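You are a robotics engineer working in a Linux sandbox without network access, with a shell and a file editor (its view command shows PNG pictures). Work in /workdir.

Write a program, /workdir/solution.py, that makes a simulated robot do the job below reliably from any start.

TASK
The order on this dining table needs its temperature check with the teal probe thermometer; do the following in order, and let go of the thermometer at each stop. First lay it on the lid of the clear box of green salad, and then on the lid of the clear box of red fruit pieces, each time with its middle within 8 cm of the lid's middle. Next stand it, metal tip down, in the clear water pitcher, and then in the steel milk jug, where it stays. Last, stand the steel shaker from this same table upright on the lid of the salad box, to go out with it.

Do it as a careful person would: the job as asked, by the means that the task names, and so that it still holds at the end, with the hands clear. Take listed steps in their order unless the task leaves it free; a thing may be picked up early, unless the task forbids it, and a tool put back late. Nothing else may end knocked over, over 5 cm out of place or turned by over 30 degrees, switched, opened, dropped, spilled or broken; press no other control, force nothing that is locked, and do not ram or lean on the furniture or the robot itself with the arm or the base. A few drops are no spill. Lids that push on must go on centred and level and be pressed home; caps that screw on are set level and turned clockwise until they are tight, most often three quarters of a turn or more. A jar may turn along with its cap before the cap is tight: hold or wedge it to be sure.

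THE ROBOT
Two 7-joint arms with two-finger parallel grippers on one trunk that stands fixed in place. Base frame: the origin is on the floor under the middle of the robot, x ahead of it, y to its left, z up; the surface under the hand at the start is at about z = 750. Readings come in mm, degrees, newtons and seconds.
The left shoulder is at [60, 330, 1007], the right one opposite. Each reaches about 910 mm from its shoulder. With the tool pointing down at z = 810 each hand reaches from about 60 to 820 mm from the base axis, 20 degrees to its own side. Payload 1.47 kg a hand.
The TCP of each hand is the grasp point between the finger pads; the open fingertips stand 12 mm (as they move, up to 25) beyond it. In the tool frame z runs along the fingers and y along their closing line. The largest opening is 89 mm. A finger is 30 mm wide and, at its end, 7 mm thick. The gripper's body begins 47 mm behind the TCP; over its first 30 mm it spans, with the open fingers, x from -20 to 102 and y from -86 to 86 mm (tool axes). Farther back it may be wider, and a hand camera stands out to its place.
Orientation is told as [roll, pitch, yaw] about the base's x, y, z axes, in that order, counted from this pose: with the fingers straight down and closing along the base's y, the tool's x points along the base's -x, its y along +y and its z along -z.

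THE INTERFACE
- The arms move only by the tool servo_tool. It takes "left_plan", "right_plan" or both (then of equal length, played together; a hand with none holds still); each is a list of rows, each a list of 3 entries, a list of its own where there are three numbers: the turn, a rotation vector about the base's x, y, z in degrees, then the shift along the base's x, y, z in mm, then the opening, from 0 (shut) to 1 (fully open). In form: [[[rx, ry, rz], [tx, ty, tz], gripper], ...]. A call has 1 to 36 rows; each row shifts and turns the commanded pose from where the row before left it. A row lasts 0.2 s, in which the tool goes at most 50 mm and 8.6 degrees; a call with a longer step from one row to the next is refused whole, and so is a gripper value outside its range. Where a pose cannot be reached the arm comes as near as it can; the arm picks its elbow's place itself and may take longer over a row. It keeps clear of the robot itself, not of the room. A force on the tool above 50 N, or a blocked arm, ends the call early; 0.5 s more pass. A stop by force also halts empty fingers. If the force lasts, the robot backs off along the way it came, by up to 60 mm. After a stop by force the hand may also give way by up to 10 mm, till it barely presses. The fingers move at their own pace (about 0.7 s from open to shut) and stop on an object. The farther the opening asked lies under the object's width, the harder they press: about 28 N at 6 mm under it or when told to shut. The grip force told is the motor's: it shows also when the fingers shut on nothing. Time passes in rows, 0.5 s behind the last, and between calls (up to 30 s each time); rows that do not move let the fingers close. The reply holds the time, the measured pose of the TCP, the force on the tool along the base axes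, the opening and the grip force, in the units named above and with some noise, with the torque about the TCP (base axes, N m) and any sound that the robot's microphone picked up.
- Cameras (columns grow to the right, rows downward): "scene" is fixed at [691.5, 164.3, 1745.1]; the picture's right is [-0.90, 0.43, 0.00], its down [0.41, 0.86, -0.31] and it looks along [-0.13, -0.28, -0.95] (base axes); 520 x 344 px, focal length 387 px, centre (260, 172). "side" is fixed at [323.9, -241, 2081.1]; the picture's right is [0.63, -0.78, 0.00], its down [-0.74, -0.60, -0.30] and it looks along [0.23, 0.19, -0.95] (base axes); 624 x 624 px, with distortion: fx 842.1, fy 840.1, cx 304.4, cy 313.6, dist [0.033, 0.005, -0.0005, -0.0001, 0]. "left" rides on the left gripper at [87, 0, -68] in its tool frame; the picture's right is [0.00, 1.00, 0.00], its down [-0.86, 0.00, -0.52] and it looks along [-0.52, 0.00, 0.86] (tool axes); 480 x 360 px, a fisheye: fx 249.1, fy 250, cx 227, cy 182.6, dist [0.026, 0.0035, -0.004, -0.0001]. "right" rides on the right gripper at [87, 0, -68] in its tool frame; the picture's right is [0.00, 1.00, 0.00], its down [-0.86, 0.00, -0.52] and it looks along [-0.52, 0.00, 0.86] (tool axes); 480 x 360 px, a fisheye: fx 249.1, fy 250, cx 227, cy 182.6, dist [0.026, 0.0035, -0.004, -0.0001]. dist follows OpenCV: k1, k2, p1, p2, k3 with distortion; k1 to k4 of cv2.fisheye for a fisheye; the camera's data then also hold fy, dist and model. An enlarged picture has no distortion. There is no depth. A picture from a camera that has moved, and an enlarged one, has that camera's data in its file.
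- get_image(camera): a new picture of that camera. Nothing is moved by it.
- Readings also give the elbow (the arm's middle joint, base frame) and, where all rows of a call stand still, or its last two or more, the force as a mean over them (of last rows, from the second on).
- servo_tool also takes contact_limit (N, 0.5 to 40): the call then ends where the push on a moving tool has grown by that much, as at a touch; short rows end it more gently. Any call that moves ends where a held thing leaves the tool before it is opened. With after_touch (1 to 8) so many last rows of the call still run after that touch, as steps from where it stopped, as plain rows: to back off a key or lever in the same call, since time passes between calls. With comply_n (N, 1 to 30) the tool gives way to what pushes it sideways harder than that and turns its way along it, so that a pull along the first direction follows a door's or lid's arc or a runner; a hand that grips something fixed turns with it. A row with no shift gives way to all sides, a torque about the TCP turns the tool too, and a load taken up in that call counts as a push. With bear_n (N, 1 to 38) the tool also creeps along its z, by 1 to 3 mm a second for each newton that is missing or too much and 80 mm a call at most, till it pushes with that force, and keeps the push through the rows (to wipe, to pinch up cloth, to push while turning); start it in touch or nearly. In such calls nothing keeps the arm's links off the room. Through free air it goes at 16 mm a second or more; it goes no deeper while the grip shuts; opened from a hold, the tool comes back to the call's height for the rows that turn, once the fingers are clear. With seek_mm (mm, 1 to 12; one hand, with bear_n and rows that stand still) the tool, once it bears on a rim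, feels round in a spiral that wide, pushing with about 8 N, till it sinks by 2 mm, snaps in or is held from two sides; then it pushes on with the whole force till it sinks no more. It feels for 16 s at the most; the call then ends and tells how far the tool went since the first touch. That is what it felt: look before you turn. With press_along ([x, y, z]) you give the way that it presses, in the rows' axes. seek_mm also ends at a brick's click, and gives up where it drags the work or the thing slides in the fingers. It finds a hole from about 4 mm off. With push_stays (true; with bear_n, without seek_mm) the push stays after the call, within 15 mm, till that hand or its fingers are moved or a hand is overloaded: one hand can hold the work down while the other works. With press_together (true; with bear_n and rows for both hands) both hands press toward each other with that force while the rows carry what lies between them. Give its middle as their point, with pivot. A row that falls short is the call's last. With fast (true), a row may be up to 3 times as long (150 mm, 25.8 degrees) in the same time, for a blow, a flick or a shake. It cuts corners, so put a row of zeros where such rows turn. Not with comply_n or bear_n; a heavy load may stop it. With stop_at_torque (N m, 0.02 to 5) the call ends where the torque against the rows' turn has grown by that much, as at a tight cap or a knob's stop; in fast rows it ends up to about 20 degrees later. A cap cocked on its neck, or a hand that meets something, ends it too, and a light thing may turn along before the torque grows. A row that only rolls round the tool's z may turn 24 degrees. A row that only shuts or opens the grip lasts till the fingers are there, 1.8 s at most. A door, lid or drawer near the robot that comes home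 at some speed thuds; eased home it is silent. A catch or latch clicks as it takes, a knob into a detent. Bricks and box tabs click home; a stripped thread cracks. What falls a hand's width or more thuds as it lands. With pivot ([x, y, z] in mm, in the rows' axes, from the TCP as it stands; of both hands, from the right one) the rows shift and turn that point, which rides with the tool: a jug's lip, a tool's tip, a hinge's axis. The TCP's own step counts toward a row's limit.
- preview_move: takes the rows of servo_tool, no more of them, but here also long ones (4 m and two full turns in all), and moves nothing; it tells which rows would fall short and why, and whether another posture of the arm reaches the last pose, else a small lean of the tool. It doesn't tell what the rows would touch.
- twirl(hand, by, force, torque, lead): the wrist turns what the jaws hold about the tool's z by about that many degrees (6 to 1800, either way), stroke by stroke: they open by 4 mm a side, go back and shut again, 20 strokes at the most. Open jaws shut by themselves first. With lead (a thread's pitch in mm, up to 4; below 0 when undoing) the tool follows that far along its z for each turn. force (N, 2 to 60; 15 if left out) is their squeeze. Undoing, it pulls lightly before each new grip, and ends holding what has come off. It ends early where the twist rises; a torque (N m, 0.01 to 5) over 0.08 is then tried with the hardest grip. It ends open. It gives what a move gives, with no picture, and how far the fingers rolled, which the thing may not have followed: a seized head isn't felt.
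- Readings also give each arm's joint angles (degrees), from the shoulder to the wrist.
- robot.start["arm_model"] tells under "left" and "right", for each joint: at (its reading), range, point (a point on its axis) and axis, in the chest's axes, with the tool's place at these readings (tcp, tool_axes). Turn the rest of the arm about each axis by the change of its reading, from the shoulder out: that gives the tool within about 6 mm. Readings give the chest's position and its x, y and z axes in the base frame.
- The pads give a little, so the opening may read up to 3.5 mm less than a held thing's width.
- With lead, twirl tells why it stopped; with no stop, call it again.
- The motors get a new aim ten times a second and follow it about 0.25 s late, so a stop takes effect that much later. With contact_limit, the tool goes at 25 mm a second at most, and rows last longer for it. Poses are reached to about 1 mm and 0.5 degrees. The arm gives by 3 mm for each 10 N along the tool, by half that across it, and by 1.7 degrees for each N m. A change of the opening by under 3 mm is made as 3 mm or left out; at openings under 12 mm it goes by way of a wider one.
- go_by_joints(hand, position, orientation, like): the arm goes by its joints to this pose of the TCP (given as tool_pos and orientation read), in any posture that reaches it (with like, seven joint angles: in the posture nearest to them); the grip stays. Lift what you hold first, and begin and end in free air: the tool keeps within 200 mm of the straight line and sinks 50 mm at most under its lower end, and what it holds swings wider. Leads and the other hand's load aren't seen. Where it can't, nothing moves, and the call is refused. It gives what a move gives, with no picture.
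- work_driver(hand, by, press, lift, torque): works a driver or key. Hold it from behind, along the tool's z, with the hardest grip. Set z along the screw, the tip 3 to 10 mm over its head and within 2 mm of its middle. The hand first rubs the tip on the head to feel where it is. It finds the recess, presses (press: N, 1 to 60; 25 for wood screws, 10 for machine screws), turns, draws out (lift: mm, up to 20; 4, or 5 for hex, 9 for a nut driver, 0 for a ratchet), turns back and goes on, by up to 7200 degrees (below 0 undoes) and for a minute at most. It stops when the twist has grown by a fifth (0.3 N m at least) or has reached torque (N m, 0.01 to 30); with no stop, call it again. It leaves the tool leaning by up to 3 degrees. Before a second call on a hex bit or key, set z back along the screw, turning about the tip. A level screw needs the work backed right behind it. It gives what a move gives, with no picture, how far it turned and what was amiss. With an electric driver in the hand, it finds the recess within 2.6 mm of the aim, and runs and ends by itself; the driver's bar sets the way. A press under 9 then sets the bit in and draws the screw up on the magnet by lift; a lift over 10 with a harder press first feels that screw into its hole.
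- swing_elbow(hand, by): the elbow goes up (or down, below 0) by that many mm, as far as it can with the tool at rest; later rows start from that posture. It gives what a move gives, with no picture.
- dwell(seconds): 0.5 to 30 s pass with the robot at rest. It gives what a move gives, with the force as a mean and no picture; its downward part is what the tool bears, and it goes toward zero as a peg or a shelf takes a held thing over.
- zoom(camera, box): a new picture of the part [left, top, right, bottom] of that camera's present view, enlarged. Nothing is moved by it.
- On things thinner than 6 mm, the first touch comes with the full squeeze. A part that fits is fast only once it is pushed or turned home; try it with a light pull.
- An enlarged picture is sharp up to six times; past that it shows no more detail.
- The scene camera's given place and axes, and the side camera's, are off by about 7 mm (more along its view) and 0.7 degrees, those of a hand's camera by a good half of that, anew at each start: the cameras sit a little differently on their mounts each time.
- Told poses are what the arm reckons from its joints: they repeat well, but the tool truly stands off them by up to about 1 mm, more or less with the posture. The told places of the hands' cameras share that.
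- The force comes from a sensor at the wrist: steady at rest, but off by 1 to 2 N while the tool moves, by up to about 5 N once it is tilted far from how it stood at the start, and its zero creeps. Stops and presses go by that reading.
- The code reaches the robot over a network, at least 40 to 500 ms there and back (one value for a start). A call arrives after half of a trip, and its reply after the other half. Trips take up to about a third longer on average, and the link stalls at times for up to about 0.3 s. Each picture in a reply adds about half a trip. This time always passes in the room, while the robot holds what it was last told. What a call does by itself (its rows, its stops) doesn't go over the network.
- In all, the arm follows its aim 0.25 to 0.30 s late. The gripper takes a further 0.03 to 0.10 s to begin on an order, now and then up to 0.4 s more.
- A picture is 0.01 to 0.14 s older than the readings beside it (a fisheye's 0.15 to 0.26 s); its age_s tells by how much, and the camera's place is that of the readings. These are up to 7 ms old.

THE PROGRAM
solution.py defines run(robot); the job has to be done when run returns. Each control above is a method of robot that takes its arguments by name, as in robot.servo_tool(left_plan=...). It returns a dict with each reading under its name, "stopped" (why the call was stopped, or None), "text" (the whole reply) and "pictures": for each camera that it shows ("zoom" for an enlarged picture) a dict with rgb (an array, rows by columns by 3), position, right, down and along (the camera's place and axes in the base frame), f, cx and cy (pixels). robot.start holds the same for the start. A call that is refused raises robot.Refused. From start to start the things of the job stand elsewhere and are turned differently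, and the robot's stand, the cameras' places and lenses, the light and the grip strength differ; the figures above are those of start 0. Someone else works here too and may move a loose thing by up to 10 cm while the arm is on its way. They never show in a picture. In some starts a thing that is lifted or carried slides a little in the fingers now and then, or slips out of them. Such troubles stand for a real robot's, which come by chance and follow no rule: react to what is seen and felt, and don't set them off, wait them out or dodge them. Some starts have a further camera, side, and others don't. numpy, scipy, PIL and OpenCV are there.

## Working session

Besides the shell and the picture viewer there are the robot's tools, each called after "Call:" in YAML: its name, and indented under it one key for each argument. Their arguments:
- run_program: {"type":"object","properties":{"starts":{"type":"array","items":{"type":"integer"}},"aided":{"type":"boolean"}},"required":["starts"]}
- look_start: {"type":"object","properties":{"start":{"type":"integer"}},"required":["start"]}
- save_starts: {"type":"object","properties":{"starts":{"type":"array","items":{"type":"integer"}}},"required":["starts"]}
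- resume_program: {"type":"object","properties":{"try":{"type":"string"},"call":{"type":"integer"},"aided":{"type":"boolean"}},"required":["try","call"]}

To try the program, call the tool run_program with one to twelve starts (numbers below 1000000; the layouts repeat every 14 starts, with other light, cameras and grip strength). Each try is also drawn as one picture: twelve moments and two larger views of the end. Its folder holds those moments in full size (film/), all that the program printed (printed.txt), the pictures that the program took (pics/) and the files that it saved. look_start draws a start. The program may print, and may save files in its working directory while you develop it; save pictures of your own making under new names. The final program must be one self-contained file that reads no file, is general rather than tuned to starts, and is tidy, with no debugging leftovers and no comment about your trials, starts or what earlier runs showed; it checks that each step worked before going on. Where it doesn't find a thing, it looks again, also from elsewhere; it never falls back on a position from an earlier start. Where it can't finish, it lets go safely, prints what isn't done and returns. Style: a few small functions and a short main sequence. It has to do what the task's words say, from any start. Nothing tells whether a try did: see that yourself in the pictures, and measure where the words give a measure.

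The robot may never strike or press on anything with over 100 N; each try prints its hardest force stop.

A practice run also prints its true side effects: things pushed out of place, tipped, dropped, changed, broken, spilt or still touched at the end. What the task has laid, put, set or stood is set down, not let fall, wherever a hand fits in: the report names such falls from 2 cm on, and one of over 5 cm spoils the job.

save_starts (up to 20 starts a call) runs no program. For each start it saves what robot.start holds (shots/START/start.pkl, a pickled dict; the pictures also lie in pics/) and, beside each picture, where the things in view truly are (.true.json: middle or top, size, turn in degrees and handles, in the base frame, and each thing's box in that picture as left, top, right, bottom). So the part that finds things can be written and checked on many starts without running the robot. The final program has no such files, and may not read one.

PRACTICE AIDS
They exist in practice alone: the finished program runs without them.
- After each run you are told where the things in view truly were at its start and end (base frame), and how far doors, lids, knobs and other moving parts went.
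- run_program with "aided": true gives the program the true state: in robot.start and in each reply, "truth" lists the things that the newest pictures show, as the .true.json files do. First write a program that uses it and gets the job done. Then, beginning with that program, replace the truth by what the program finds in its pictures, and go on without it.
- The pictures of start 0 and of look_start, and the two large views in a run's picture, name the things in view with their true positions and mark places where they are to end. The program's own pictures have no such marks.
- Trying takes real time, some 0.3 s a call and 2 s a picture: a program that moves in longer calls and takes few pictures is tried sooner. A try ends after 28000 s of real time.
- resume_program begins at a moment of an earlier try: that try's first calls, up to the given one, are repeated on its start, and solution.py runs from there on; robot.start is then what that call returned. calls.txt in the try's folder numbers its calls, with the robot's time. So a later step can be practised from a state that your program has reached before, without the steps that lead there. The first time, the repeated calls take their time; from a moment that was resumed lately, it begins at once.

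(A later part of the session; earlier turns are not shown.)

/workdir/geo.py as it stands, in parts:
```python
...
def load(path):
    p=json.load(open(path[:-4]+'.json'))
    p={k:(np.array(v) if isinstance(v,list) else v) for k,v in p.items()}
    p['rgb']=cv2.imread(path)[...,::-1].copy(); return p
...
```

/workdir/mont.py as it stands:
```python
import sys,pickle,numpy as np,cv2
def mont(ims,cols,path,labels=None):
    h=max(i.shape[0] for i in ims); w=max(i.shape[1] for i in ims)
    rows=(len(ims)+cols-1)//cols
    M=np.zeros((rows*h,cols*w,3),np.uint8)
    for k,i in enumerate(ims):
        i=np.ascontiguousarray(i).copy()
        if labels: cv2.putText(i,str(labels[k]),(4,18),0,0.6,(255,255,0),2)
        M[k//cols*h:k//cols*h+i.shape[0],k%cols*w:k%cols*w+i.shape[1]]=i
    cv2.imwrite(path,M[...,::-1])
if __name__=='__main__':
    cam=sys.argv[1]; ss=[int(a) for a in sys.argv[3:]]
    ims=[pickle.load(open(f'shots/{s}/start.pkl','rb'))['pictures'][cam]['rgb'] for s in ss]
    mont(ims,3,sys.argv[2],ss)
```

View /workdir/v/a.png

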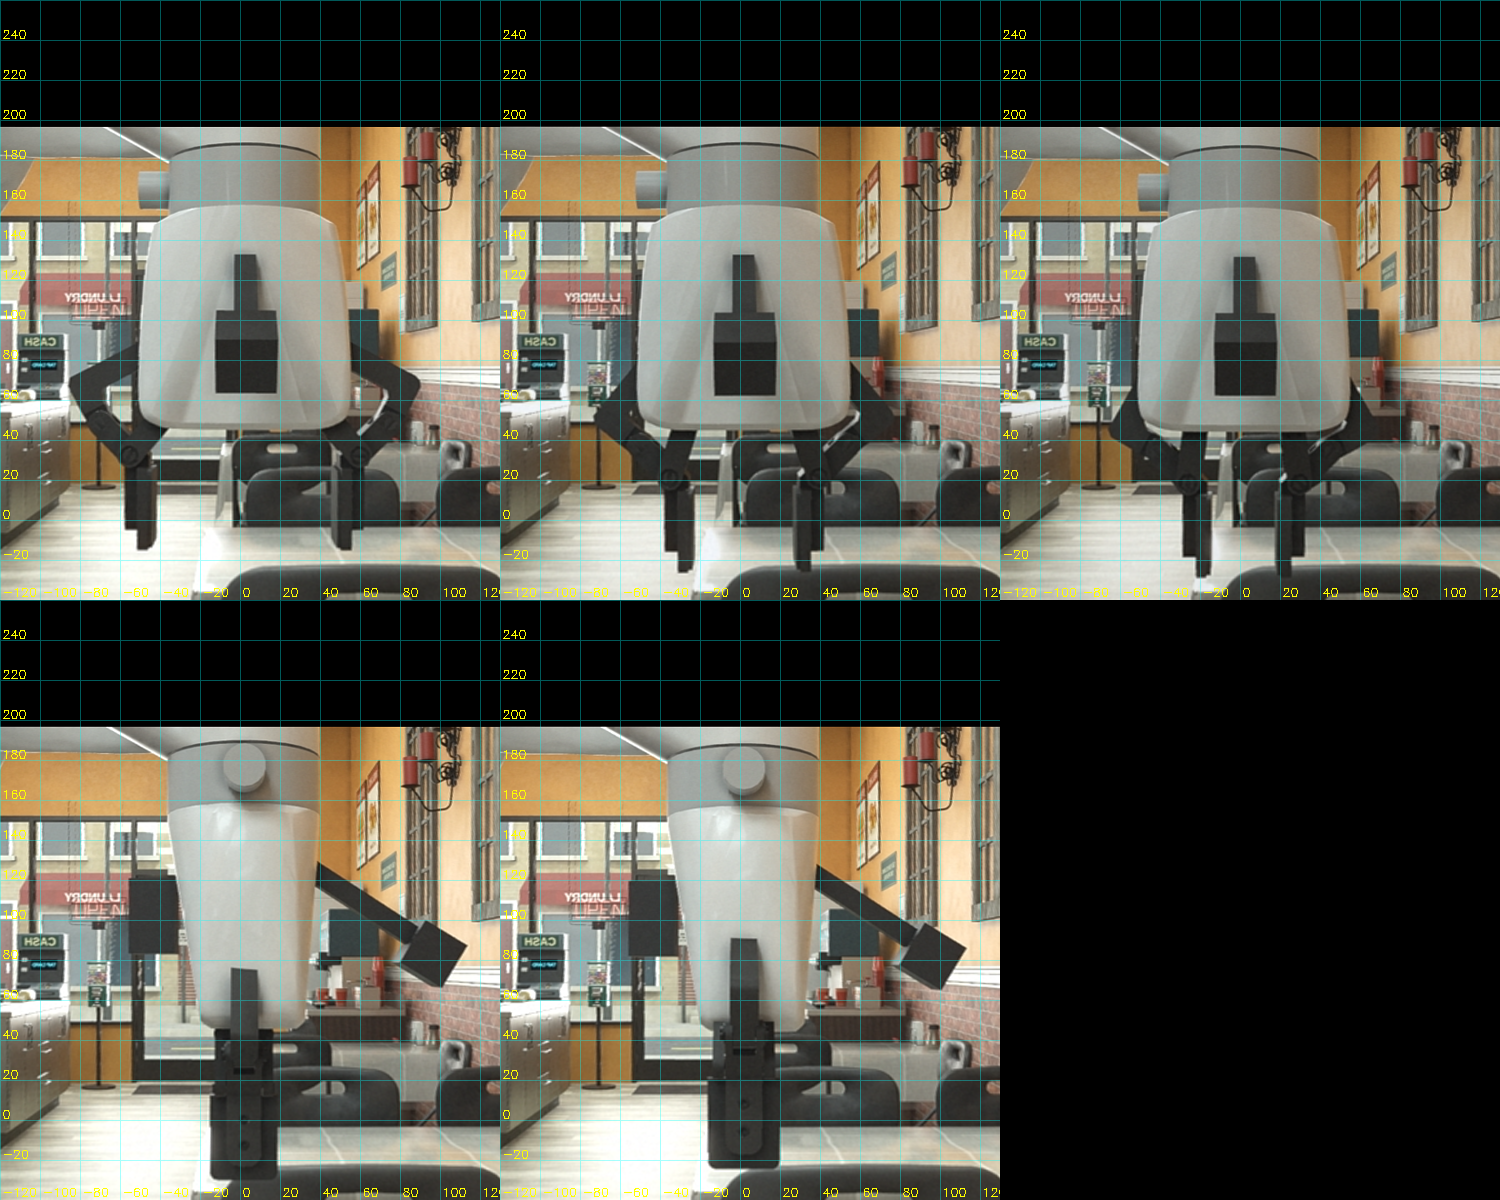

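View /workdir/v/b.png

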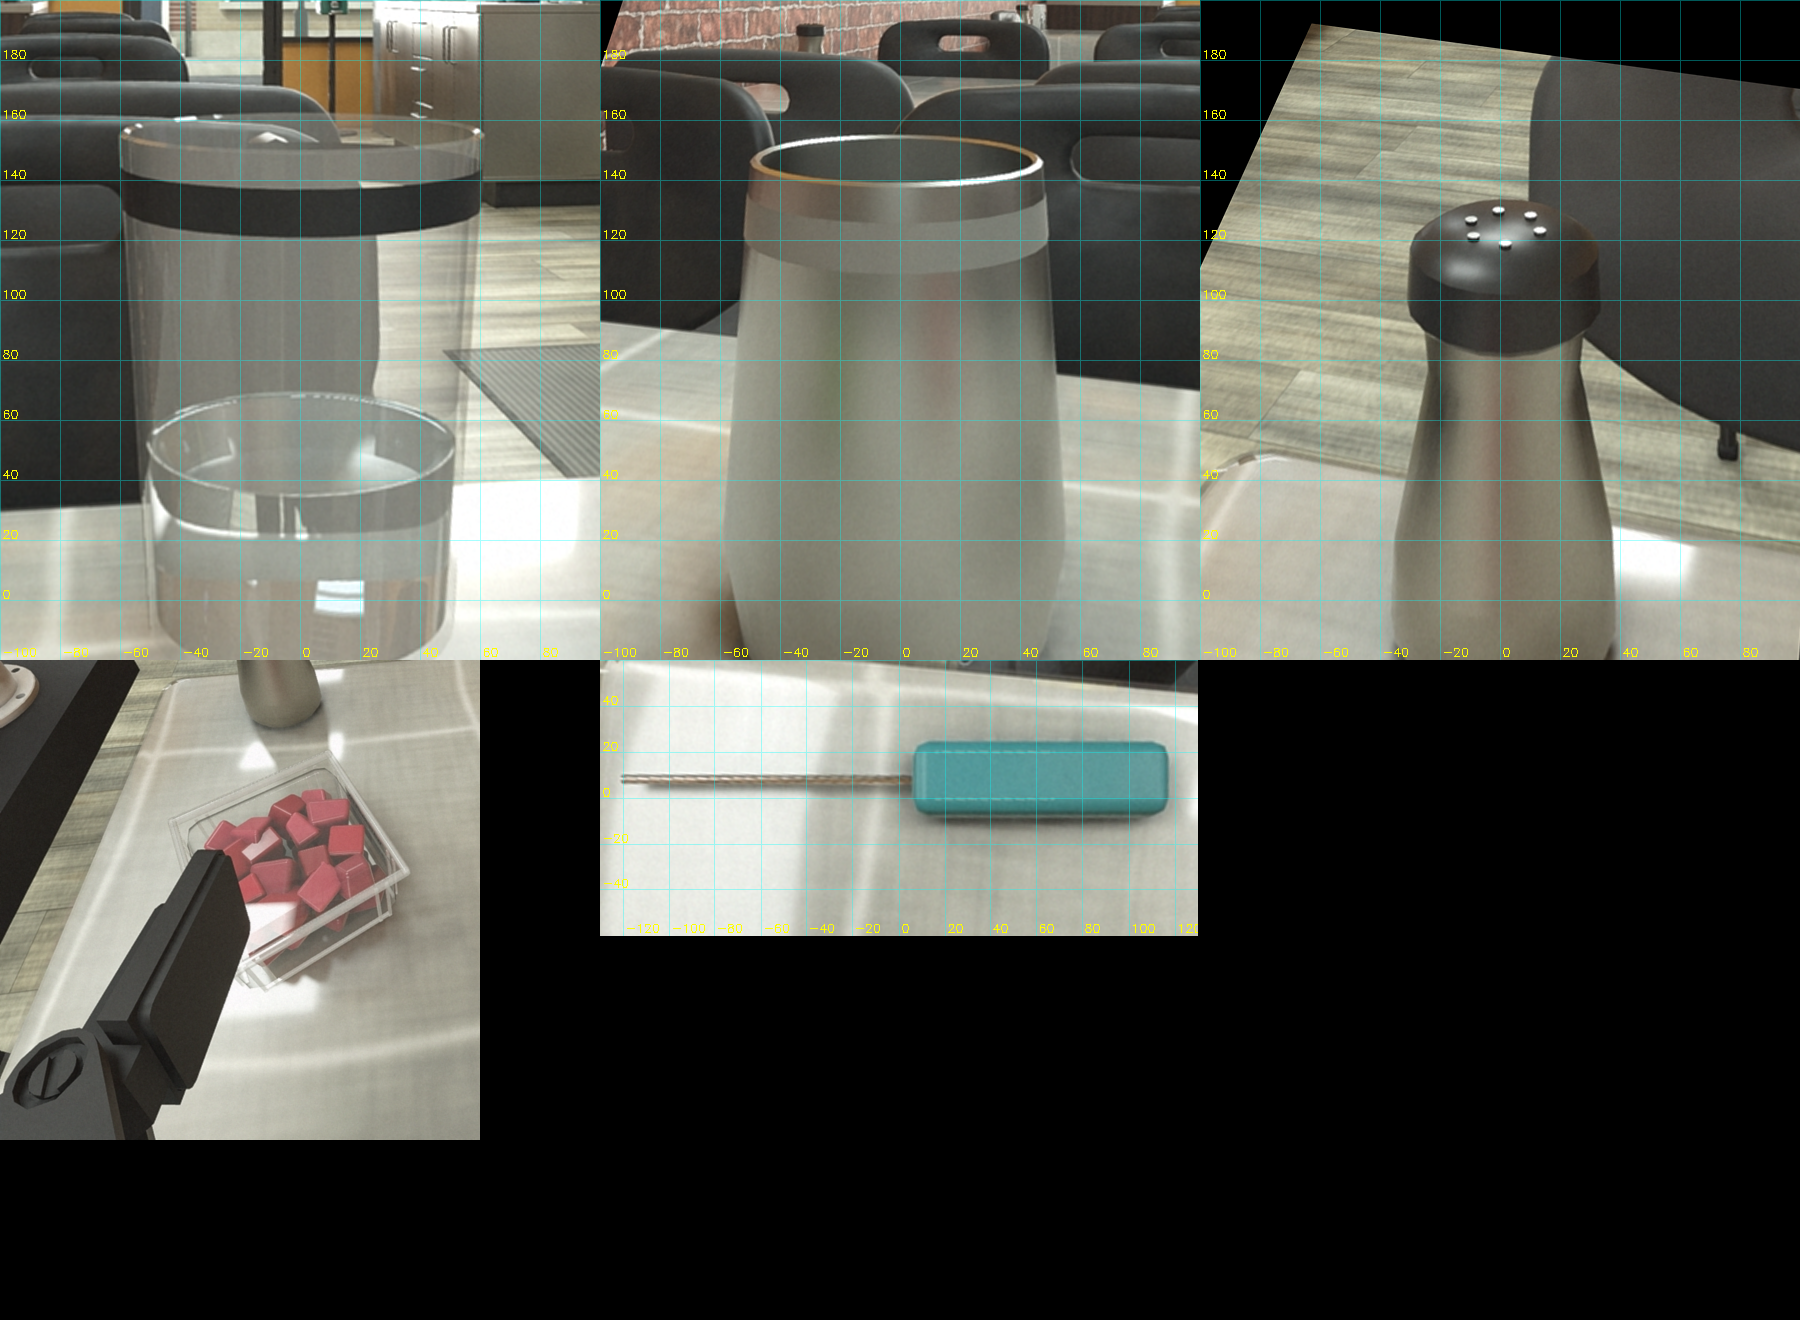

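```bash
cd /workdir; cat > solution.py <<'E'
import numpy as np, time, pickle, json
from scipy.spatial.transform import Rotation as Ro
def axes(pose):
    a, t = np.radians(pose[..., 3]), np.radians(pose[..., 4])
    c, s, ct, st = np.cos(a), np.sin(a), np.cos(t), np.sin(t)
    return np.stack([np.stack(v, -1) for v in ((ct*c, ct*s, st), (s, -c, 0*c), (st*c, st*s, -ct))], -1)
SIDE={'left':1,'right':-1}
def meas(r,h):
    R=Ro.from_euler('xyz',r[h+'_orientation'],degrees=True).as_matrix()@np.diag([-1.,1,-1])
    a=np.arctan2(R[0,1],-R[1,1]); t=np.arctan2(R[0,2]*np.cos(a)+R[1,2]*np.sin(a),-R[2,2])
    a=np.degrees(a); m=-SIDE[h]*30; a=(a-m+180)%360-180+m
    return np.array([*r[h+'_tool_pos'],a,np.degrees(t)]),R
def go(robot,r,**T):
    n=max(int(max(np.linalg.norm((np.array(t)-meas(r,h)[0])[:3])/45,np.linalg.norm((np.array(t)-meas(r,h)[0])[3:])/7.5))+1 for h,t in T.items())
    plans={}
    for h,t in T.items():
        p,R=meas(r,h); P=np.linspace(p,t,n+1); Rs=axes(P); Rs[0]=R
        plans[h+'_plan']=[[Ro.from_matrix(Rs[i+1]@Rs[i].T).as_rotvec(degrees=True).tolist(),(P[i+1]-P[i])[:3].tolist(),1.0] for i in range(n)]
    r=robot.servo_tool(**plans)
    for h in T: print(h,r['stopped'],meas(r,h)[0].round(1),r[h+'_joint angles'])
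    return r
def run(robot):
    r=robot.start; log=[]
    def look(c):
        q=robot.get_image(camera=c); log.append(dict(cam=c,pic=q['pictures'][c],truth=q['truth'],r={k:v for k,v in r.items() if k not in('pictures','truth')}))
    r=go(robot,r,left=[300,420,1130,-30,10],right=[300,-420,1130,30,10])
    look('scene')
    r=go(robot,r,left=[470,200,1160,0,33],right=[470,-200,1160,0,33])
    look('left'); look('right')
    r=go(robot,r,left=[680,170,1130,-10,33],right=[680,-170,1130,10,33])
    look('left'); look('right')
    r=go(robot,r,left=[380,200,1160,0,15],right=[380,-200,1160,0,15])
    look('left'); look('right')
    r=go(robot,r,left=[380,380,1120,-50,50],right=[380,-380,1120,50,50])
    look('left'); look('right')
    pickle.dump(log,open('log.pkl','wb'))
E
```

```text
(no output)
```

Call:
run_program:
  starts: [0,1,2,3,4,5,6,7,8,9,10,11]
  aided: true

```text
start 0: the program ran to its end; ended at 18 s after 14 calls; force stops 0; side effects: none; picture: runs/005_start0/film.png
truly, at the start (base frame, mm): probe thermometer middle [474.0, -134.0, 760.0], turned 77.0 degrees; salad box middle [868.0, 10.0, 780.0], turned 90.0 degrees; fruit box middle [598.0, 7.0, 780.0], turned -86.0 degrees; oregano shaker middle [490.0, 230.0, 815.0], turned 0.0 degrees; water pitcher middle [590.0, -329.0, 830.0], turned 0.0 degrees
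truly, at the end (base frame, mm): probe thermometer middle [474.0, -134.0, 760.0], turned 77.0 degrees; salad box middle [868.0, 10.0, 780.0], turned 90.0 degrees; fruit box middle [598.0, 7.0, 780.0], turned -86.0 degrees; water pitcher top [590.0, -300.0, 754.0], turned -100.0 degrees; oregano shaker middle [490.0, 230.0, 815.0], turned 0.0 degrees; water pitcher middle [590.0, -329.0, 830.0], turned 0.0 degrees
left None [ 300.2  420.2 1129.9  -30.     9.9] [1.2, -49.2, -15.8, 129.3, -5.5, 91.1, -40.6]
right None [ 299.9 -421.  1130.    29.8   10.1] [7.9, -51.0, -19.2, 129.2, -9.0, 91.7, -36.2]
left None [ 469.9  199.9 1160.    -0.    33.2] [-5.4, -34.8, 20.7, 127.4, 4.1, 53.3, 13.7]
right None [ 4.7010e+02 -2.0010e+02  1.1607e+03 -1.0000e-01  3.2900e+01] [1.5, -33.3, 15.8, 127.0, -0.9, 53.6, 17.6]
left None [ 680.1  170.6 1131.1  -10.2   33. ] [-7.5, 8.5, 24.7, 93.7, -9.3, 45.9, 10.3]
right None [ 680.5 -169.8 1132.4   10.3   33.2] [0.1, 8.1, 16.3, 93.7, -7.1, 45.6, 8.8]
left None [ 3.8080e+02  1.9900e+02  1.1577e+03 -1.0000e-01  1.4900e+01] [-3.1, -37.2, 18.6, 120.5, 7.9, 80.7, 12.9]
right None [ 3.813e+02 -1.997e+02  1.156e+03  1.000e-01  1.470e+01] [3.7, -35.9, 14.5, 120.6, 4.2, 80.3, 16.2]
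left None [ 379.6  379.9 1120.7  -49.7   49.7] [18.7, -59.4, -38.6, 143.3, 11.0, 62.3, -64.3]
right None [ 379.  -379.8 1121.3   49.9   50.3] [24.7, -64.0, -41.8, 143.5, 4.4, 61.5, -58.5]

start 1: the program ran to its end; ended at 17 s after 14 calls; force stops 0; side effects: none; picture: runs/005_start1/film.png
truly, at the start (base frame, mm): probe thermometer middle [428.0, -186.0, 760.0], turned -176.0 degrees; salad box middle [810.0, 47.0, 780.0], turned -125.0 degrees; fruit box middle [384.0, 50.0, 780.0], turned 0.0 degrees; oregano shaker middle [440.0, 230.0, 815.0], turned 0.0 degrees; water pitcher middle [540.0, -329.0, 830.0], turned 0.0 degrees; milk jug middle [652.0, 49.0, 825.0], turned 4.0 degrees
truly, at the end (base frame, mm): probe thermometer middle [428.0, -186.0, 760.0], turned -176.0 degrees; salad box middle [810.0, 47.0, 780.0], turned -125.0 degrees; fruit box middle [384.0, 50.0, 780.0], turned 0.0 degrees; water pitcher top [540.0, -300.0, 754.0], turned -100.0 degrees; oregano shaker middle [440.0, 230.0, 815.0], turned 0.0 degrees; water pitcher middle [540.0, -329.0, 830.0], turned 0.0 degrees
left None [ 300.3  420.5 1129.2  -30.2   10.3] [8.7, -51.4, -19.6, 129.4, -9.2, 91.6, -36.1]
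right None [ 299.7 -420.3 1129.8   30.2   10.1] [20.1, -54.9, -24.1, 128.9, -15.2, 93.8, -28.3]
left None [ 469.9  199.7 1159.4   -0.    32.6] [2.2, -33.0, 15.4, 126.8, -1.3, 54.0, 17.9]
right None [ 4.7000e+02 -1.9930e+02  1.1592e+03 -2.0000e-01  3.2800e+01] [13.8, -31.9, 7.0, 126.9, -9.4, 54.3, 24.3]
left None [ 678.7  170.3 1131.8   -9.8   33.1] [0.7, 7.7, 15.7, 94.2, -7.3, 45.6, 9.5]
right None [ 678.7 -170.6 1132.1    9.9   33.1] [13.0, 7.4, 2.3, 94.3, -4.4, 45.4, 7.6]
left None [ 3.8190e+02  1.9980e+02  1.1582e+03 -1.0000e-01  1.5000e+01] [4.0, -36.0, 14.1, 120.6, 4.2, 80.0, 16.4]
right None [ 3.8130e+02 -1.9940e+02  1.1589e+03  3.0000e-01  1.5100e+01] [17.9, -34.7, 5.6, 120.5, -2.7, 80.0, 22.7]
left None [ 378.9  379.8 1120.5  -49.9   50. ] [24.7, -64.3, -41.6, 143.8, 3.8, 61.3, -58.3]
right None [ 379.7 -380.9 1120.6   49.8   49.8] [34.1, -72.0, -45.4, 143.2, -8.4, 62.1, -47.5]

start 2: the program ran to its end; ended at 20 s after 14 calls; force stops 0; side effects: none; picture: runs/005_start2/film.png
truly, at the start (base frame, mm): probe thermometer middle [408.0, -43.0, 760.0], turned -6.0 degrees; salad box middle [572.0, 67.0, 780.0], turned 68.0 degrees; fruit box middle [380.0, 123.0, 780.0], turned -56.0 degrees; water pitcher top [540.0, -200.0, 754.0], turned -100.0 degrees; oregano shaker middle [440.0, 330.0, 815.0], turned 0.0 degrees; water pitcher middle [540.0, -229.0, 830.0], turned 0.0 degrees
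truly, at the end (base frame, mm): probe thermometer middle [408.0, -43.0, 760.0], turned -6.0 degrees; salad box middle [572.0, 67.0, 780.0], turned 68.0 degrees; fruit box middle [380.0, 123.0, 780.0], turned -56.0 degrees; oregano shaker middle [440.0, 330.0, 815.0], turned 0.0 degrees; water pitcher middle [540.0, -229.0, 830.0], turned 0.0 degrees
left None [ 299.8  420.1 1130.4  -30.    10. ] [22.1, -55.2, -24.9, 128.5, -16.0, 94.4, -27.0]
right None [ 300.4 -420.7 1130.2   29.9   10.2] [2.2, -49.5, -16.5, 129.2, -5.9, 91.1, -40.0]
left None [4.6950e+02 2.0070e+02 1.1605e+03 2.0000e-01 3.3000e+01] [16.8, -31.9, 4.7, 126.8, -11.4, 54.6, 25.7]
right None [ 469.  -199.9 1161.4    0.    32.9] [-4.3, -34.5, 20.0, 126.9, 3.2, 53.9, 14.4]
left None [ 679.8  169.3 1130.   -10.1   32.9] [15.9, 7.8, -0.7, 94.0, -3.6, 45.5, 7.1]
right None [ 680.2 -170.5 1129.3    9.9   32.9] [-6.3, 8.5, 23.3, 93.9, -9.1, 45.8, 10.5]
left None [ 3.805e+02  2.005e+02  1.159e+03 -2.000e-01  1.510e+01] [20.6, -34.5, 3.9, 120.4, -4.2, 80.4, 24.0]
right None [ 3.8080e+02 -1.9860e+02  1.1597e+03  1.0000e-01  1.5000e+01] [-2.3, -37.0, 18.2, 120.1, 7.3, 80.8, 13.6]
left None [ 380.   379.8 1121.1  -49.9   50.2] [36.1, -73.9, -46.1, 143.2, -10.7, 62.2, -45.5]
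right None [ 380.4 -380.7 1120.5   50.3   50.1] [20.2, -59.8, -39.8, 143.0, 10.2, 62.4, -64.0]

start 3: the program ran to its end; ended at 17 s after 14 calls; force stops 0; side effects: none; picture: runs/005_start3/film.png
truly, at the start (base frame, mm): probe thermometer middle [315.0, -222.0, 760.0], turned 95.0 degrees; salad box middle [748.0, 107.0, 780.0], turned 48.0 degrees; fruit box middle [417.0, 84.0, 780.0], turned 115.0 degrees; water pitcher top [490.0, -250.0, 754.0], turned -100.0 degrees; oregano shaker middle [390.0, 280.0, 815.0], turned 0.0 degrees; water pitcher middle [490.0, -279.0, 830.0], turned 0.0 degrees; milk jug middle [657.0, -163.0, 825.0], turned -1.0 degrees
truly, at the end (base frame, mm): probe thermometer middle [315.0, -222.0, 760.0], turned 95.0 degrees; salad box middle [748.0, 107.0, 780.0], turned 48.0 degrees; fruit box middle [417.0, 84.0, 780.0], turned 115.0 degrees; water pitcher top [490.0, -250.0, 754.0], turned -100.0 degrees; oregano shaker middle [390.0, 280.0, 815.0], turned 0.0 degrees; water pitcher middle [490.0, -279.0, 830.0], turned 0.0 degrees
left None [ 299.8  420.7 1130.6  -30.    10.1] [5.7, -50.5, -18.0, 129.2, -7.8, 91.5, -37.7]
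right None [ 298.8 -419.6 1130.8   29.8   10. ] [18.8, -54.3, -23.6, 128.7, -14.2, 93.8, -28.9]
left None [ 4.6930e+02  2.0110e+02  1.1604e+03 -4.0000e-01  3.2800e+01] [-0.6, -33.9, 17.0, 127.1, 1.2, 53.7, 15.5]
right None [ 470.3 -200.2 1161.3   -0.    33.1] [12.4, -32.1, 7.9, 126.9, -8.5, 54.0, 23.4]
left None [ 679.6  168.9 1129.5   -9.4   32.9] [-2.5, 8.2, 19.5, 94.0, -8.8, 45.7, 10.8]
right None [ 680.  -169.9 1129.    10.1   33. ] [11.5, 7.7, 4.0, 94.3, -4.8, 45.2, 7.6]
left None [ 3.8150e+02  2.0080e+02  1.1597e+03 -6.0000e-01  1.5300e+01] [1.2, -36.6, 15.8, 120.5, 5.5, 80.3, 14.4]
right None [ 3.8090e+02 -1.9910e+02  1.1587e+03  1.0000e-01  1.4900e+01] [15.8, -34.7, 6.9, 120.4, -1.6, 80.2, 22.0]
left None [ 378.6  379.5 1120.2  -50.    49.8] [22.1, -62.0, -40.3, 143.5, 7.0, 61.9, -61.0]
right None [ 379.3 -379.9 1120.7   49.8   50. ] [33.1, -71.2, -45.1, 143.4, -6.9, 61.8, -48.6]

start 4: the program ran to its end; ended at 17 s after 14 calls; force stops 0; side effects: none; picture: runs/005_start4/film.png
truly, at the start (base frame, mm): probe thermometer middle [378.0, -152.0, 760.0], turned -111.0 degrees; salad box middle [676.0, 75.0, 780.0], turned -155.0 degrees; fruit box middle [534.0, 20.0, 780.0], turned 88.0 degrees; water pitcher top [540.0, -300.0, 754.0], turned -100.0 degrees; oregano shaker middle [440.0, 230.0, 815.0], turned 0.0 degrees; water pitcher middle [540.0, -329.0, 830.0], turned 0.0 degrees
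truly, at the end (base frame, mm): probe thermometer middle [378.0, -152.0, 760.0], turned -111.0 degrees; salad box middle [676.0, 75.0, 780.0], turned -155.0 degrees; fruit box middle [534.0, 20.0, 780.0], turned 88.0 degrees; water pitcher top [540.0, -300.0, 754.0], turned -100.0 degrees; oregano shaker middle [440.0, 230.0, 815.0], turned 0.0 degrees; water pitcher middle [540.0, -329.0, 830.0], turned 0.0 degrees
left None [ 299.7  419.4 1129.8  -29.8    9.8] [4.2, -50.0, -17.1, 129.3, -7.0, 91.5, -38.4]
right None [ 301.  -420.7 1130.2   29.9    9.9] [7.8, -50.6, -19.0, 129.0, -8.8, 91.7, -36.3]
left None [ 4.7020e+02  2.0000e+02  1.1603e+03 -2.0000e-01  3.3000e+01] [-2.3, -34.1, 18.5, 127.2, 1.9, 53.5, 15.2]
right None [ 4.7010e+02 -1.9970e+02  1.1605e+03  3.0000e-01  3.3000e+01] [1.3, -33.5, 15.9, 127.2, -0.5, 53.4, 17.0]
left None [ 680.1  171.2 1130.7   -9.8   33.2] [-4.2, 8.1, 21.0, 94.2, -8.8, 45.5, 10.2]
right None [ 679.1 -171.  1131.2    9.8   33.2] [-0.5, 7.7, 16.9, 94.4, -7.6, 45.4, 9.6]
left None [ 3.791e+02  1.993e+02  1.160e+03 -1.000e-01  1.490e+01] [-0.2, -37.0, 16.7, 120.3, 6.6, 80.9, 14.2]
right None [ 3.8120e+02 -1.9900e+02  1.1583e+03  1.0000e-01  1.5000e+01] [3.2, -36.1, 14.9, 120.4, 4.5, 80.3, 16.1]
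left None [ 381.   380.3 1119.7  -50.1   50.1] [21.4, -61.0, -40.2, 143.5, 8.4, 61.5, -62.6]
right None [ 380.2 -380.  1119.8   50.1   49.8] [24.3, -63.1, -41.5, 143.3, 4.8, 61.6, -59.1]

start 5: the program ran to its end; ended at 19 s after 14 calls; force stops 0; side effects: none; picture: runs/005_start5/film.png
truly, at the start (base frame, mm): probe thermometer middle [464.0, -211.0, 760.0], turned 0.0 degrees; salad box middle [512.0, -32.0, 780.0], turned -122.0 degrees; fruit box middle [358.0, 105.0, 780.0], turned 178.0 degrees; water pitcher top [540.0, -300.0, 754.0], turned -100.0 degrees; oregano shaker middle [440.0, 230.0, 815.0], turned 0.0 degrees; water pitcher middle [540.0, -329.0, 830.0], turned 0.0 degrees
truly, at the end (base frame, mm): probe thermometer middle [464.0, -211.0, 760.0], turned 0.0 degrees; salad box middle [512.0, -32.0, 780.0], turned -122.0 degrees; fruit box middle [358.0, 105.0, 780.0], turned 178.0 degrees; water pitcher top [540.0, -300.0, 754.0], turned -100.0 degrees; oregano shaker middle [440.0, 230.0, 815.0], turned 0.0 degrees; water pitcher middle [540.0, -329.0, 830.0], turned 0.0 degrees
left None [ 299.9  419.6 1131.   -29.7   10.1] [-7.7, -47.9, -11.2, 129.4, -1.2, 90.7, -45.6]
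right None [ 300.  -419.7 1130.    29.7    9.9] [15.8, -53.1, -22.4, 128.9, -12.8, 93.0, -30.8]
left None [ 4.6990e+02  1.9890e+02  1.1589e+03 -1.0000e-01  3.2900e+01] [-15.3, -37.1, 27.6, 127.0, 12.1, 54.4, 7.7]
right None [ 4.7020e+02 -1.9920e+02  1.1609e+03  3.0000e-01  3.3000e+01] [10.7, -32.1, 9.3, 126.8, -7.3, 54.0, 22.1]
left None [ 680.2  171.5 1130.3  -10.2   32.9] [-19.4, 9.6, 37.8, 93.8, -12.8, 46.2, 12.3]
right None [ 680.5 -170.7 1129.2   10.    32.9] [9.5, 7.9, 6.0, 94.1, -4.8, 45.3, 7.7]
left None [ 3.7940e+02  1.9940e+02  1.1598e+03 -1.0000e-01  1.5300e+01] [-14.9, -40.6, 25.1, 120.1, 14.3, 82.2, 6.7]
right None [ 379.9 -200.1 1160.8    0.    15.4] [12.5, -35.3, 9.1, 120.4, -0.4, 80.2, 20.7]
left None [ 380.8  381.  1120.3  -50.    49.8] [9.3, -52.9, -33.7, 142.4, 20.9, 65.1, -73.1]
right None [ 379.6 -380.2 1119.5   49.9   49.9] [31.2, -69.3, -44.5, 143.4, -4.3, 61.6, -51.1]

start 6: the program ran to its end; ended at 17 s after 14 calls; force stops 0; side effects: none; picture: runs/005_start6/film.png
truly, at the start (base frame, mm): probe thermometer middle [410.0, -175.0, 760.0], turned 92.0 degrees; salad box middle [687.0, 56.0, 780.0], turned 117.0 degrees; fruit box middle [375.0, 42.0, 780.0], turned -139.0 degrees; water pitcher top [540.0, -300.0, 754.0], turned -100.0 degrees; oregano shaker middle [440.0, 230.0, 815.0], turned 0.0 degrees; water pitcher middle [540.0, -329.0, 830.0], turned 0.0 degrees; milk jug middle [730.0, -216.0, 825.0], turned -6.0 degrees
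truly, at the end (base frame, mm): probe thermometer middle [410.0, -175.0, 760.0], turned 92.0 degrees; salad box middle [687.0, 56.0, 780.0], turned 117.0 degrees; fruit box middle [375.0, 42.0, 780.0], turned -139.0 degrees; water pitcher top [540.0, -300.0, 754.0], turned -100.0 degrees; oregano shaker middle [440.0, 230.0, 815.0], turned 0.0 degrees; water pitcher middle [540.0, -329.0, 830.0], turned 0.0 degrees
left None [ 300.1  421.5 1129.7  -30.     9.8] [-7.2, -47.4, -11.8, 129.1, -1.4, 91.0, -45.9]
right None [ 299.8 -420.4 1129.8   29.9    9.8] [18.3, -53.9, -23.4, 128.8, -14.2, 93.6, -29.4]
left None [ 470.6  199.2 1160.3    0.    33.1] [-14.0, -36.7, 26.8, 126.8, 10.2, 54.1, 9.0]
right None [ 4.6980e+02 -1.9960e+02  1.1605e+03  2.0000e-01  3.3300e+01] [13.0, -32.2, 7.6, 127.2, -9.1, 53.8, 23.7]
left None [ 680.5  171.3 1129.7  -10.    33.1] [-17.4, 9.2, 35.4, 94.2, -11.8, 45.6, 11.9]
right None [ 680.1 -170.3 1130.2    9.8   32.9] [12.0, 7.9, 3.4, 93.8, -4.6, 45.6, 7.8]
left None [3.799e+02 1.994e+02 1.160e+03 1.000e-01 1.500e+01] [-14.2, -40.0, 24.9, 119.8, 13.6, 82.4, 7.4]
right None [ 3.7990e+02 -1.9950e+02  1.1598e+03  1.0000e-01  1.5000e+01] [16.5, -34.8, 6.5, 120.3, -1.9, 80.4, 22.3]
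left None [ 379.8  379.9 1120.4  -50.3   49.9] [10.0, -53.6, -34.0, 142.6, 20.2, 64.9, -72.9]
right None [ 379.8 -380.7 1120.4   50.    49.9] [33.0, -70.7, -45.1, 143.2, -6.6, 61.9, -49.1]

start 7: the program ran to its end; ended at 20 s after 14 calls; force stops 0; side effects: none; picture: runs/005_start7/film.png
truly, at the start (base frame, mm): probe thermometer middle [460.0, -42.0, 760.0], turned -85.0 degrees; salad box middle [661.0, 113.0, 780.0], turned 103.0 degrees; fruit box middle [350.0, 112.0, 780.0], turned -102.0 degrees; oregano shaker middle [390.0, 280.0, 815.0], turned 0.0 degrees; water pitcher middle [490.0, -279.0, 830.0], turned 0.0 degrees; milk jug middle [598.0, -83.0, 825.0], turned 11.0 degrees
truly, at the end (base frame, mm): probe thermometer middle [460.0, -42.0, 760.0], turned -85.0 degrees; salad box middle [661.0, 113.0, 780.0], turned 103.0 degrees; fruit box middle [350.0, 112.0, 780.0], turned -102.0 degrees; oregano shaker middle [390.0, 280.0, 815.0], turned 0.0 degrees; water pitcher middle [490.0, -279.0, 830.0], turned 0.0 degrees
left None [ 299.   420.8 1130.5  -30.    10.1] [7.0, -50.9, -18.6, 129.2, -8.4, 91.7, -36.9]
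right None [ 299.3 -419.5 1130.2   30.1   10. ] [5.2, -50.3, -17.8, 129.2, -7.4, 91.6, -38.2]
left None [ 4.6970e+02  2.0060e+02  1.1615e+03 -2.0000e-01  3.3000e+01] [0.5, -33.6, 16.4, 127.0, 0.0, 53.7, 16.6]
right None [ 4.6940e+02 -2.0020e+02  1.1605e+03 -1.0000e-01  3.3000e+01] [-1.6, -34.0, 18.0, 127.1, 1.3, 53.7, 15.9]
left None [ 680.   169.3 1128.8  -10.    32.8] [-1.2, 8.2, 17.9, 93.9, -7.8, 45.8, 9.7]
right None [ 680.9 -170.3 1128.6    9.8   33. ] [-3.3, 8.3, 20.1, 94.0, -8.9, 45.6, 10.3]
left None [3.8080e+02 2.0080e+02 1.1597e+03 1.0000e-01 1.5000e+01] [2.4, -36.2, 15.3, 120.2, 4.7, 80.6, 15.8]
right None [ 380.4 -199.1 1160.4   -0.    15.1] [0.4, -36.7, 16.4, 120.3, 6.2, 80.6, 14.8]
left None [ 379.5  379.3 1121.4  -50.1   50. ] [23.8, -63.1, -41.2, 143.3, 5.4, 61.7, -59.5]
right None [ 380.  -380.  1120.8   50.3   49.8] [21.8, -61.1, -40.3, 143.0, 8.0, 62.1, -61.9]

start 8: the program ran to its end; ended at 17 s after 14 calls; force stops 0; side effects: none; picture: runs/005_start8/film.png
truly, at the start (base frame, mm): probe thermometer middle [492.0, -8.0, 760.0], turned 5.0 degrees; salad box middle [587.0, 184.0, 780.0], turned 138.0 degrees; fruit box middle [402.0, 164.0, 780.0], turned 118.0 degrees; water pitcher top [490.0, -200.0, 754.0], turned -100.0 degrees; oregano shaker middle [390.0, 330.0, 815.0], turned 0.0 degrees; water pitcher middle [490.0, -229.0, 830.0], turned 0.0 degrees; milk jug middle [731.0, -11.0, 825.0], turned 120.0 degrees
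truly, at the end (base frame, mm): probe thermometer middle [492.0, -8.0, 760.0], turned 5.0 degrees; salad box middle [587.0, 184.0, 780.0], turned 138.0 degrees; fruit box middle [402.0, 164.0, 780.0], turned 118.0 degrees; oregano shaker middle [390.0, 330.0, 815.0], turned 0.0 degrees; water pitcher middle [490.0, -229.0, 830.0], turned 0.0 degrees
left None [ 299.5  420.8 1129.9  -30.1    9.9] [22.0, -55.3, -24.9, 128.6, -16.2, 94.5, -27.0]
right None [ 299.1 -419.7 1129.2   29.8   10. ] [19.4, -54.6, -23.8, 129.0, -14.8, 93.7, -28.5]
left None [4.7000e+02 2.0120e+02 1.1599e+03 2.0000e-01 3.3000e+01] [17.3, -31.9, 4.2, 127.0, -11.6, 54.4, 25.7]
right None [ 4.6990e+02 -2.0110e+02  1.1615e+03  2.0000e-01  3.2800e+01] [14.4, -31.9, 6.3, 126.7, -9.6, 54.5, 23.8]
left None [ 679.8  169.6 1130.5  -10.    33.3] [16.4, 7.5, -1.1, 94.5, -4.1, 44.9, 7.2]
right None [ 678.9 -169.4 1130.5    9.9   33.1] [13.6, 7.5, 1.8, 94.4, -4.3, 45.2, 7.6]
left None [ 3.8120e+02  1.9980e+02  1.1592e+03 -1.0000e-01  1.5000e+01] [20.3, -34.4, 4.0, 120.3, -3.8, 80.3, 24.0]
right None [ 3.8190e+02 -2.0060e+02  1.1585e+03  1.0000e-01  1.4900e+01] [17.9, -34.4, 5.4, 120.3, -2.7, 80.2, 22.7]
left None [ 380.8  379.4 1119.4  -49.8   49.8] [35.7, -73.2, -45.9, 143.3, -10.3, 62.0, -45.6]
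right None [ 379.9 -380.3 1119.6   49.9   50.2] [34.3, -72.4, -45.6, 143.6, -8.7, 61.6, -47.5]

start 9: the program ran to its end; ended at 17 s after 14 calls; force stops 0; side effects: none; picture: runs/005_start9/film.png
truly, at the start (base frame, mm): probe thermometer middle [410.0, -54.0, 760.0], turned 15.0 degrees; salad box middle [631.0, 166.0, 780.0], turned 131.0 degrees; fruit box middle [365.0, 172.0, 780.0], turned 62.0 degrees; oregano shaker middle [440.0, 330.0, 815.0], turned 0.0 degrees; water pitcher middle [540.0, -229.0, 830.0], turned 0.0 degrees; milk jug middle [693.0, -65.0, 825.0], turned -11.0 degrees
truly, at the end (base frame, mm): probe thermometer middle [410.0, -54.0, 760.0], turned 15.0 degrees; salad box middle [631.0, 166.0, 780.0], turned 131.0 degrees; fruit box middle [365.0, 172.0, 780.0], turned 62.0 degrees; oregano shaker middle [440.0, 330.0, 815.0], turned 0.0 degrees; water pitcher middle [540.0, -229.0, 830.0], turned 0.0 degrees
left None [ 299.4  420.8 1130.2  -30.2   10.1] [7.3, -50.9, -18.8, 129.2, -8.6, 91.8, -36.9]
right None [ 298.8 -420.6 1129.3   29.9   10. ] [1.1, -49.4, -15.9, 129.4, -5.4, 91.2, -40.6]
left None [ 4.6980e+02  2.0000e+02  1.1598e+03 -1.0000e-01  3.2700e+01] [0.8, -33.5, 16.2, 127.0, 0.0, 53.7, 17.0]
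right None [ 4.7080e+02 -1.9960e+02  1.1594e+03 -1.0000e-01  3.2800e+01] [-5.6, -34.4, 21.0, 126.9, 4.0, 53.8, 13.8]
left None [ 679.6  170.1 1131.3   -9.6   33.3] [-1.0, 7.8, 17.7, 94.3, -8.5, 45.3, 10.3]
right None [ 679.  -170.2 1131.     9.9   33.2] [-7.6, 8.1, 24.8, 94.4, -9.5, 45.5, 10.7]
left None [ 3.8110e+02  1.9990e+02  1.1592e+03 -1.0000e-01  1.5000e+01] [2.2, -36.3, 15.2, 120.3, 5.2, 80.4, 15.5]
right None [ 3.8090e+02 -2.0060e+02  1.1591e+03  1.0000e-01  1.4800e+01] [-3.5, -37.2, 18.5, 120.2, 8.2, 80.9, 12.5]
left None [ 380.2  379.7 1119.9  -50.3   50.2] [23.7, -62.7, -41.4, 143.4, 5.8, 61.5, -60.1]
right None [ 379.9 -379.5 1120.6   49.8   50.3] [18.6, -59.4, -38.7, 143.5, 11.6, 62.0, -64.9]

start 10: the program ran to its end; ended at 25 s after 14 calls; force stops 0; side effects: none; picture: runs/005_start10/film.png
truly, at the start (base frame, mm): probe thermometer middle [404.0, -125.0, 760.0], turned 103.0 degrees; salad box middle [563.0, 66.0, 780.0], turned -89.0 degrees; fruit box middle [374.0, 91.0, 780.0], turned 66.0 degrees; oregano shaker middle [440.0, 230.0, 815.0], turned 0.0 degrees; water pitcher middle [540.0, -329.0, 830.0], turned 0.0 degrees
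truly, at the end (base frame, mm): probe thermometer middle [404.0, -125.0, 760.0], turned 103.0 degrees; salad box middle [563.0, 66.0, 780.0], turned -89.0 degrees; fruit box middle [374.0, 91.0, 780.0], turned 66.0 degrees; water pitcher top [540.0, -300.0, 754.0], turned -100.0 degrees; oregano shaker middle [440.0, 230.0, 815.0], turned 0.0 degrees; water pitcher middle [540.0, -329.0, 830.0], turned 0.0 degrees
left None [ 300.1  420.  1130.1  -30.1   10. ] [8.9, -51.1, -19.4, 129.2, -9.3, 91.9, -35.8]
right None [ 299.2 -419.3 1129.8   30.    10.1] [3.6, -50.1, -17.0, 129.4, -6.5, 91.4, -39.1]
left None [4.6970e+02 2.0060e+02 1.1611e+03 1.0000e-01 3.2800e+01] [2.3, -33.3, 15.1, 126.9, -1.1, 53.9, 17.9]
right None [ 4.702e+02 -2.004e+02  1.160e+03 -1.000e-01  3.300e+01] [-2.0, -34.0, 18.3, 127.1, 1.7, 53.5, 15.8]
left None [ 680.6  169.8 1130.8   -9.8   33.3] [0.6, 8.0, 15.9, 94.1, -7.5, 45.2, 9.5]
right None [ 680.3 -170.2 1129.7    9.8   33. ] [-3.7, 8.3, 20.8, 94.0, -9.4, 45.7, 10.6]
left None [ 3.8200e+02  1.9940e+02  1.1586e+03 -4.0000e-01  1.4900e+01] [4.1, -35.8, 14.2, 120.3, 4.2, 80.2, 16.1]
right None [ 3.8090e+02 -2.0050e+02  1.1597e+03  1.0000e-01  1.4700e+01] [-0.3, -36.6, 16.5, 120.2, 6.7, 80.8, 14.0]
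left None [ 378.3  379.8 1119.9  -49.8   50.2] [24.5, -64.2, -41.7, 143.8, 4.1, 61.3, -58.5]
right None [ 378.6 -379.1 1120.3   50.1   50.2] [20.9, -61.2, -39.8, 143.6, 8.8, 61.9, -62.6]

start 11: the program ran to its end; ended at 22 s after 14 calls; force stops 0; side effects: none; picture: runs/005_start11/film.png
truly, at the start (base frame, mm): probe thermometer middle [481.0, -76.0, 760.0], turned -180.0 degrees; salad box middle [726.0, 67.0, 780.0], turned -10.0 degrees; fruit box middle [393.0, 81.0, 780.0], turned 125.0 degrees; water pitcher top [540.0, -300.0, 754.0], turned -100.0 degrees; oregano shaker middle [440.0, 230.0, 815.0], turned 0.0 degrees; water pitcher middle [540.0, -329.0, 830.0], turned 0.0 degrees
truly, at the end (base frame, mm): probe thermometer middle [481.0, -76.0, 760.0], turned -180.0 degrees; salad box middle [726.0, 67.0, 780.0], turned -10.0 degrees; fruit box middle [393.0, 81.0, 780.0], turned 125.0 degrees; water pitcher top [540.0, -300.0, 754.0], turned -100.0 degrees; oregano shaker middle [440.0, 230.0, 815.0], turned 0.0 degrees; water pitcher middle [540.0, -329.0, 830.0], turned 0.0 degrees
left None [ 298.6  419.9 1131.   -30.1   10. ] [6.4, -50.6, -18.2, 129.1, -8.0, 91.9, -37.4]
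right None [ 299.  -420.7 1129.5   30.1   10.1] [20.7, -55.1, -24.5, 128.9, -15.5, 94.0, -28.0]
left None [ 471.   199.1 1160.    -0.    33. ] [-0.4, -33.4, 17.3, 127.0, 0.3, 53.4, 16.7]
right None [ 469.6 -199.7 1161.3   -0.    32.7] [14.6, -31.8, 6.3, 126.5, -9.4, 54.6, 24.2]
left None [ 678.7  170.6 1130.   -10.    32.9] [-2.2, 7.9, 18.8, 94.3, -7.8, 45.6, 9.6]
right None [ 679.  -170.5 1130.8   10.    33.3] [13.3, 7.4, 2.0, 94.6, -4.5, 44.9, 7.4]
left None [ 3.8150e+02  2.0010e+02  1.1589e+03 -1.0000e-01  1.5100e+01] [1.5, -36.3, 15.9, 120.3, 5.1, 80.4, 15.2]
right None [ 380.2 -199.9 1160.3   -0.    14.8] [18.1, -34.5, 5.5, 120.1, -2.8, 80.7, 23.1]
left None [ 379.4  380.  1120.1  -50.1   49.8] [23.2, -62.4, -40.9, 143.3, 6.0, 61.8, -60.3]
right None [ 381.5 -380.  1118.9   50.1   50.1] [34.9, -72.4, -46.0, 143.4, -9.2, 61.6, -47.4]
```

```bash
cd /workdir; ls runs runs/*start0; cat runs/*start0/printed.txt
```

```text
runs:
002_start3
003_start3
004_start3
005_start0
005_start1
005_start10
005_start11
005_start2
005_start3
005_start4
005_start5
005_start6
005_start7
005_start8
005_start9

runs/005_start0:
calls.txt
film
film.png
log.pkl
pics
printed.txt
solution.py
left None [ 300.2  420.2 1129.9  -30.     9.9] [1.2, -49.2, -15.8, 129.3, -5.5, 91.1, -40.6]
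right None [ 299.9 -421.  1130.    29.8   10.1] [7.9, -51.0, -19.2, 129.2, -9.0, 91.7, -36.2]
left None [ 469.9  199.9 1160.    -0.    33.2] [-5.4, -34.8, 20.7, 127.4, 4.1, 53.3, 13.7]
right None [ 4.7010e+02 -2.0010e+02  1.1607e+03 -1.0000e-01  3.2900e+01] [1.5, -33.3, 15.8, 127.0, -0.9, 53.6, 17.6]
left None [ 680.1  170.6 1131.1  -10.2   33. ] [-7.5, 8.5, 24.7, 93.7, -9.3, 45.9, 10.3]
right None [ 680.5 -169.8 1132.4   10.3   33.2] [0.1, 8.1, 16.3, 93.7, -7.1, 45.6, 8.8]
left None [ 3.8080e+02  1.9900e+02  1.1577e+03 -1.0000e-01  1.4900e+01] [-3.1, -37.2, 18.6, 120.5, 7.9, 80.7, 12.9]
right None [ 3.813e+02 -1.997e+02  1.156e+03  1.000e-01  1.470e+01] [3.7, -35.9, 14.5, 120.6, 4.2, 80.3, 16.2]
left None [ 379.6  379.9 1120.7  -49.7   49.7] [18.7, -59.4, -38.6, 143.3, 11.0, 62.3, -64.3]
right None [ 379.  -379.8 1121.3   49.9   50.3] [24.7, -64.0, -41.8, 143.5, 4.4, 61.5, -58.5]
```

```bash
cd /workdir; sed -i 's/    for h in T: print.*//' solution.py; python3 -c "
import pickle
from mont import mont
ims=[]
for s in (1,8,10):
    L=pickle.load(open(f'runs/005_start{s}/log.pkl','rb'))
    ims+=[L[i]['pic']['rgb'] for i in (1,2,3,4)]
mont(ims,4,'v/a.png')
"
```

```text
(no output)
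```

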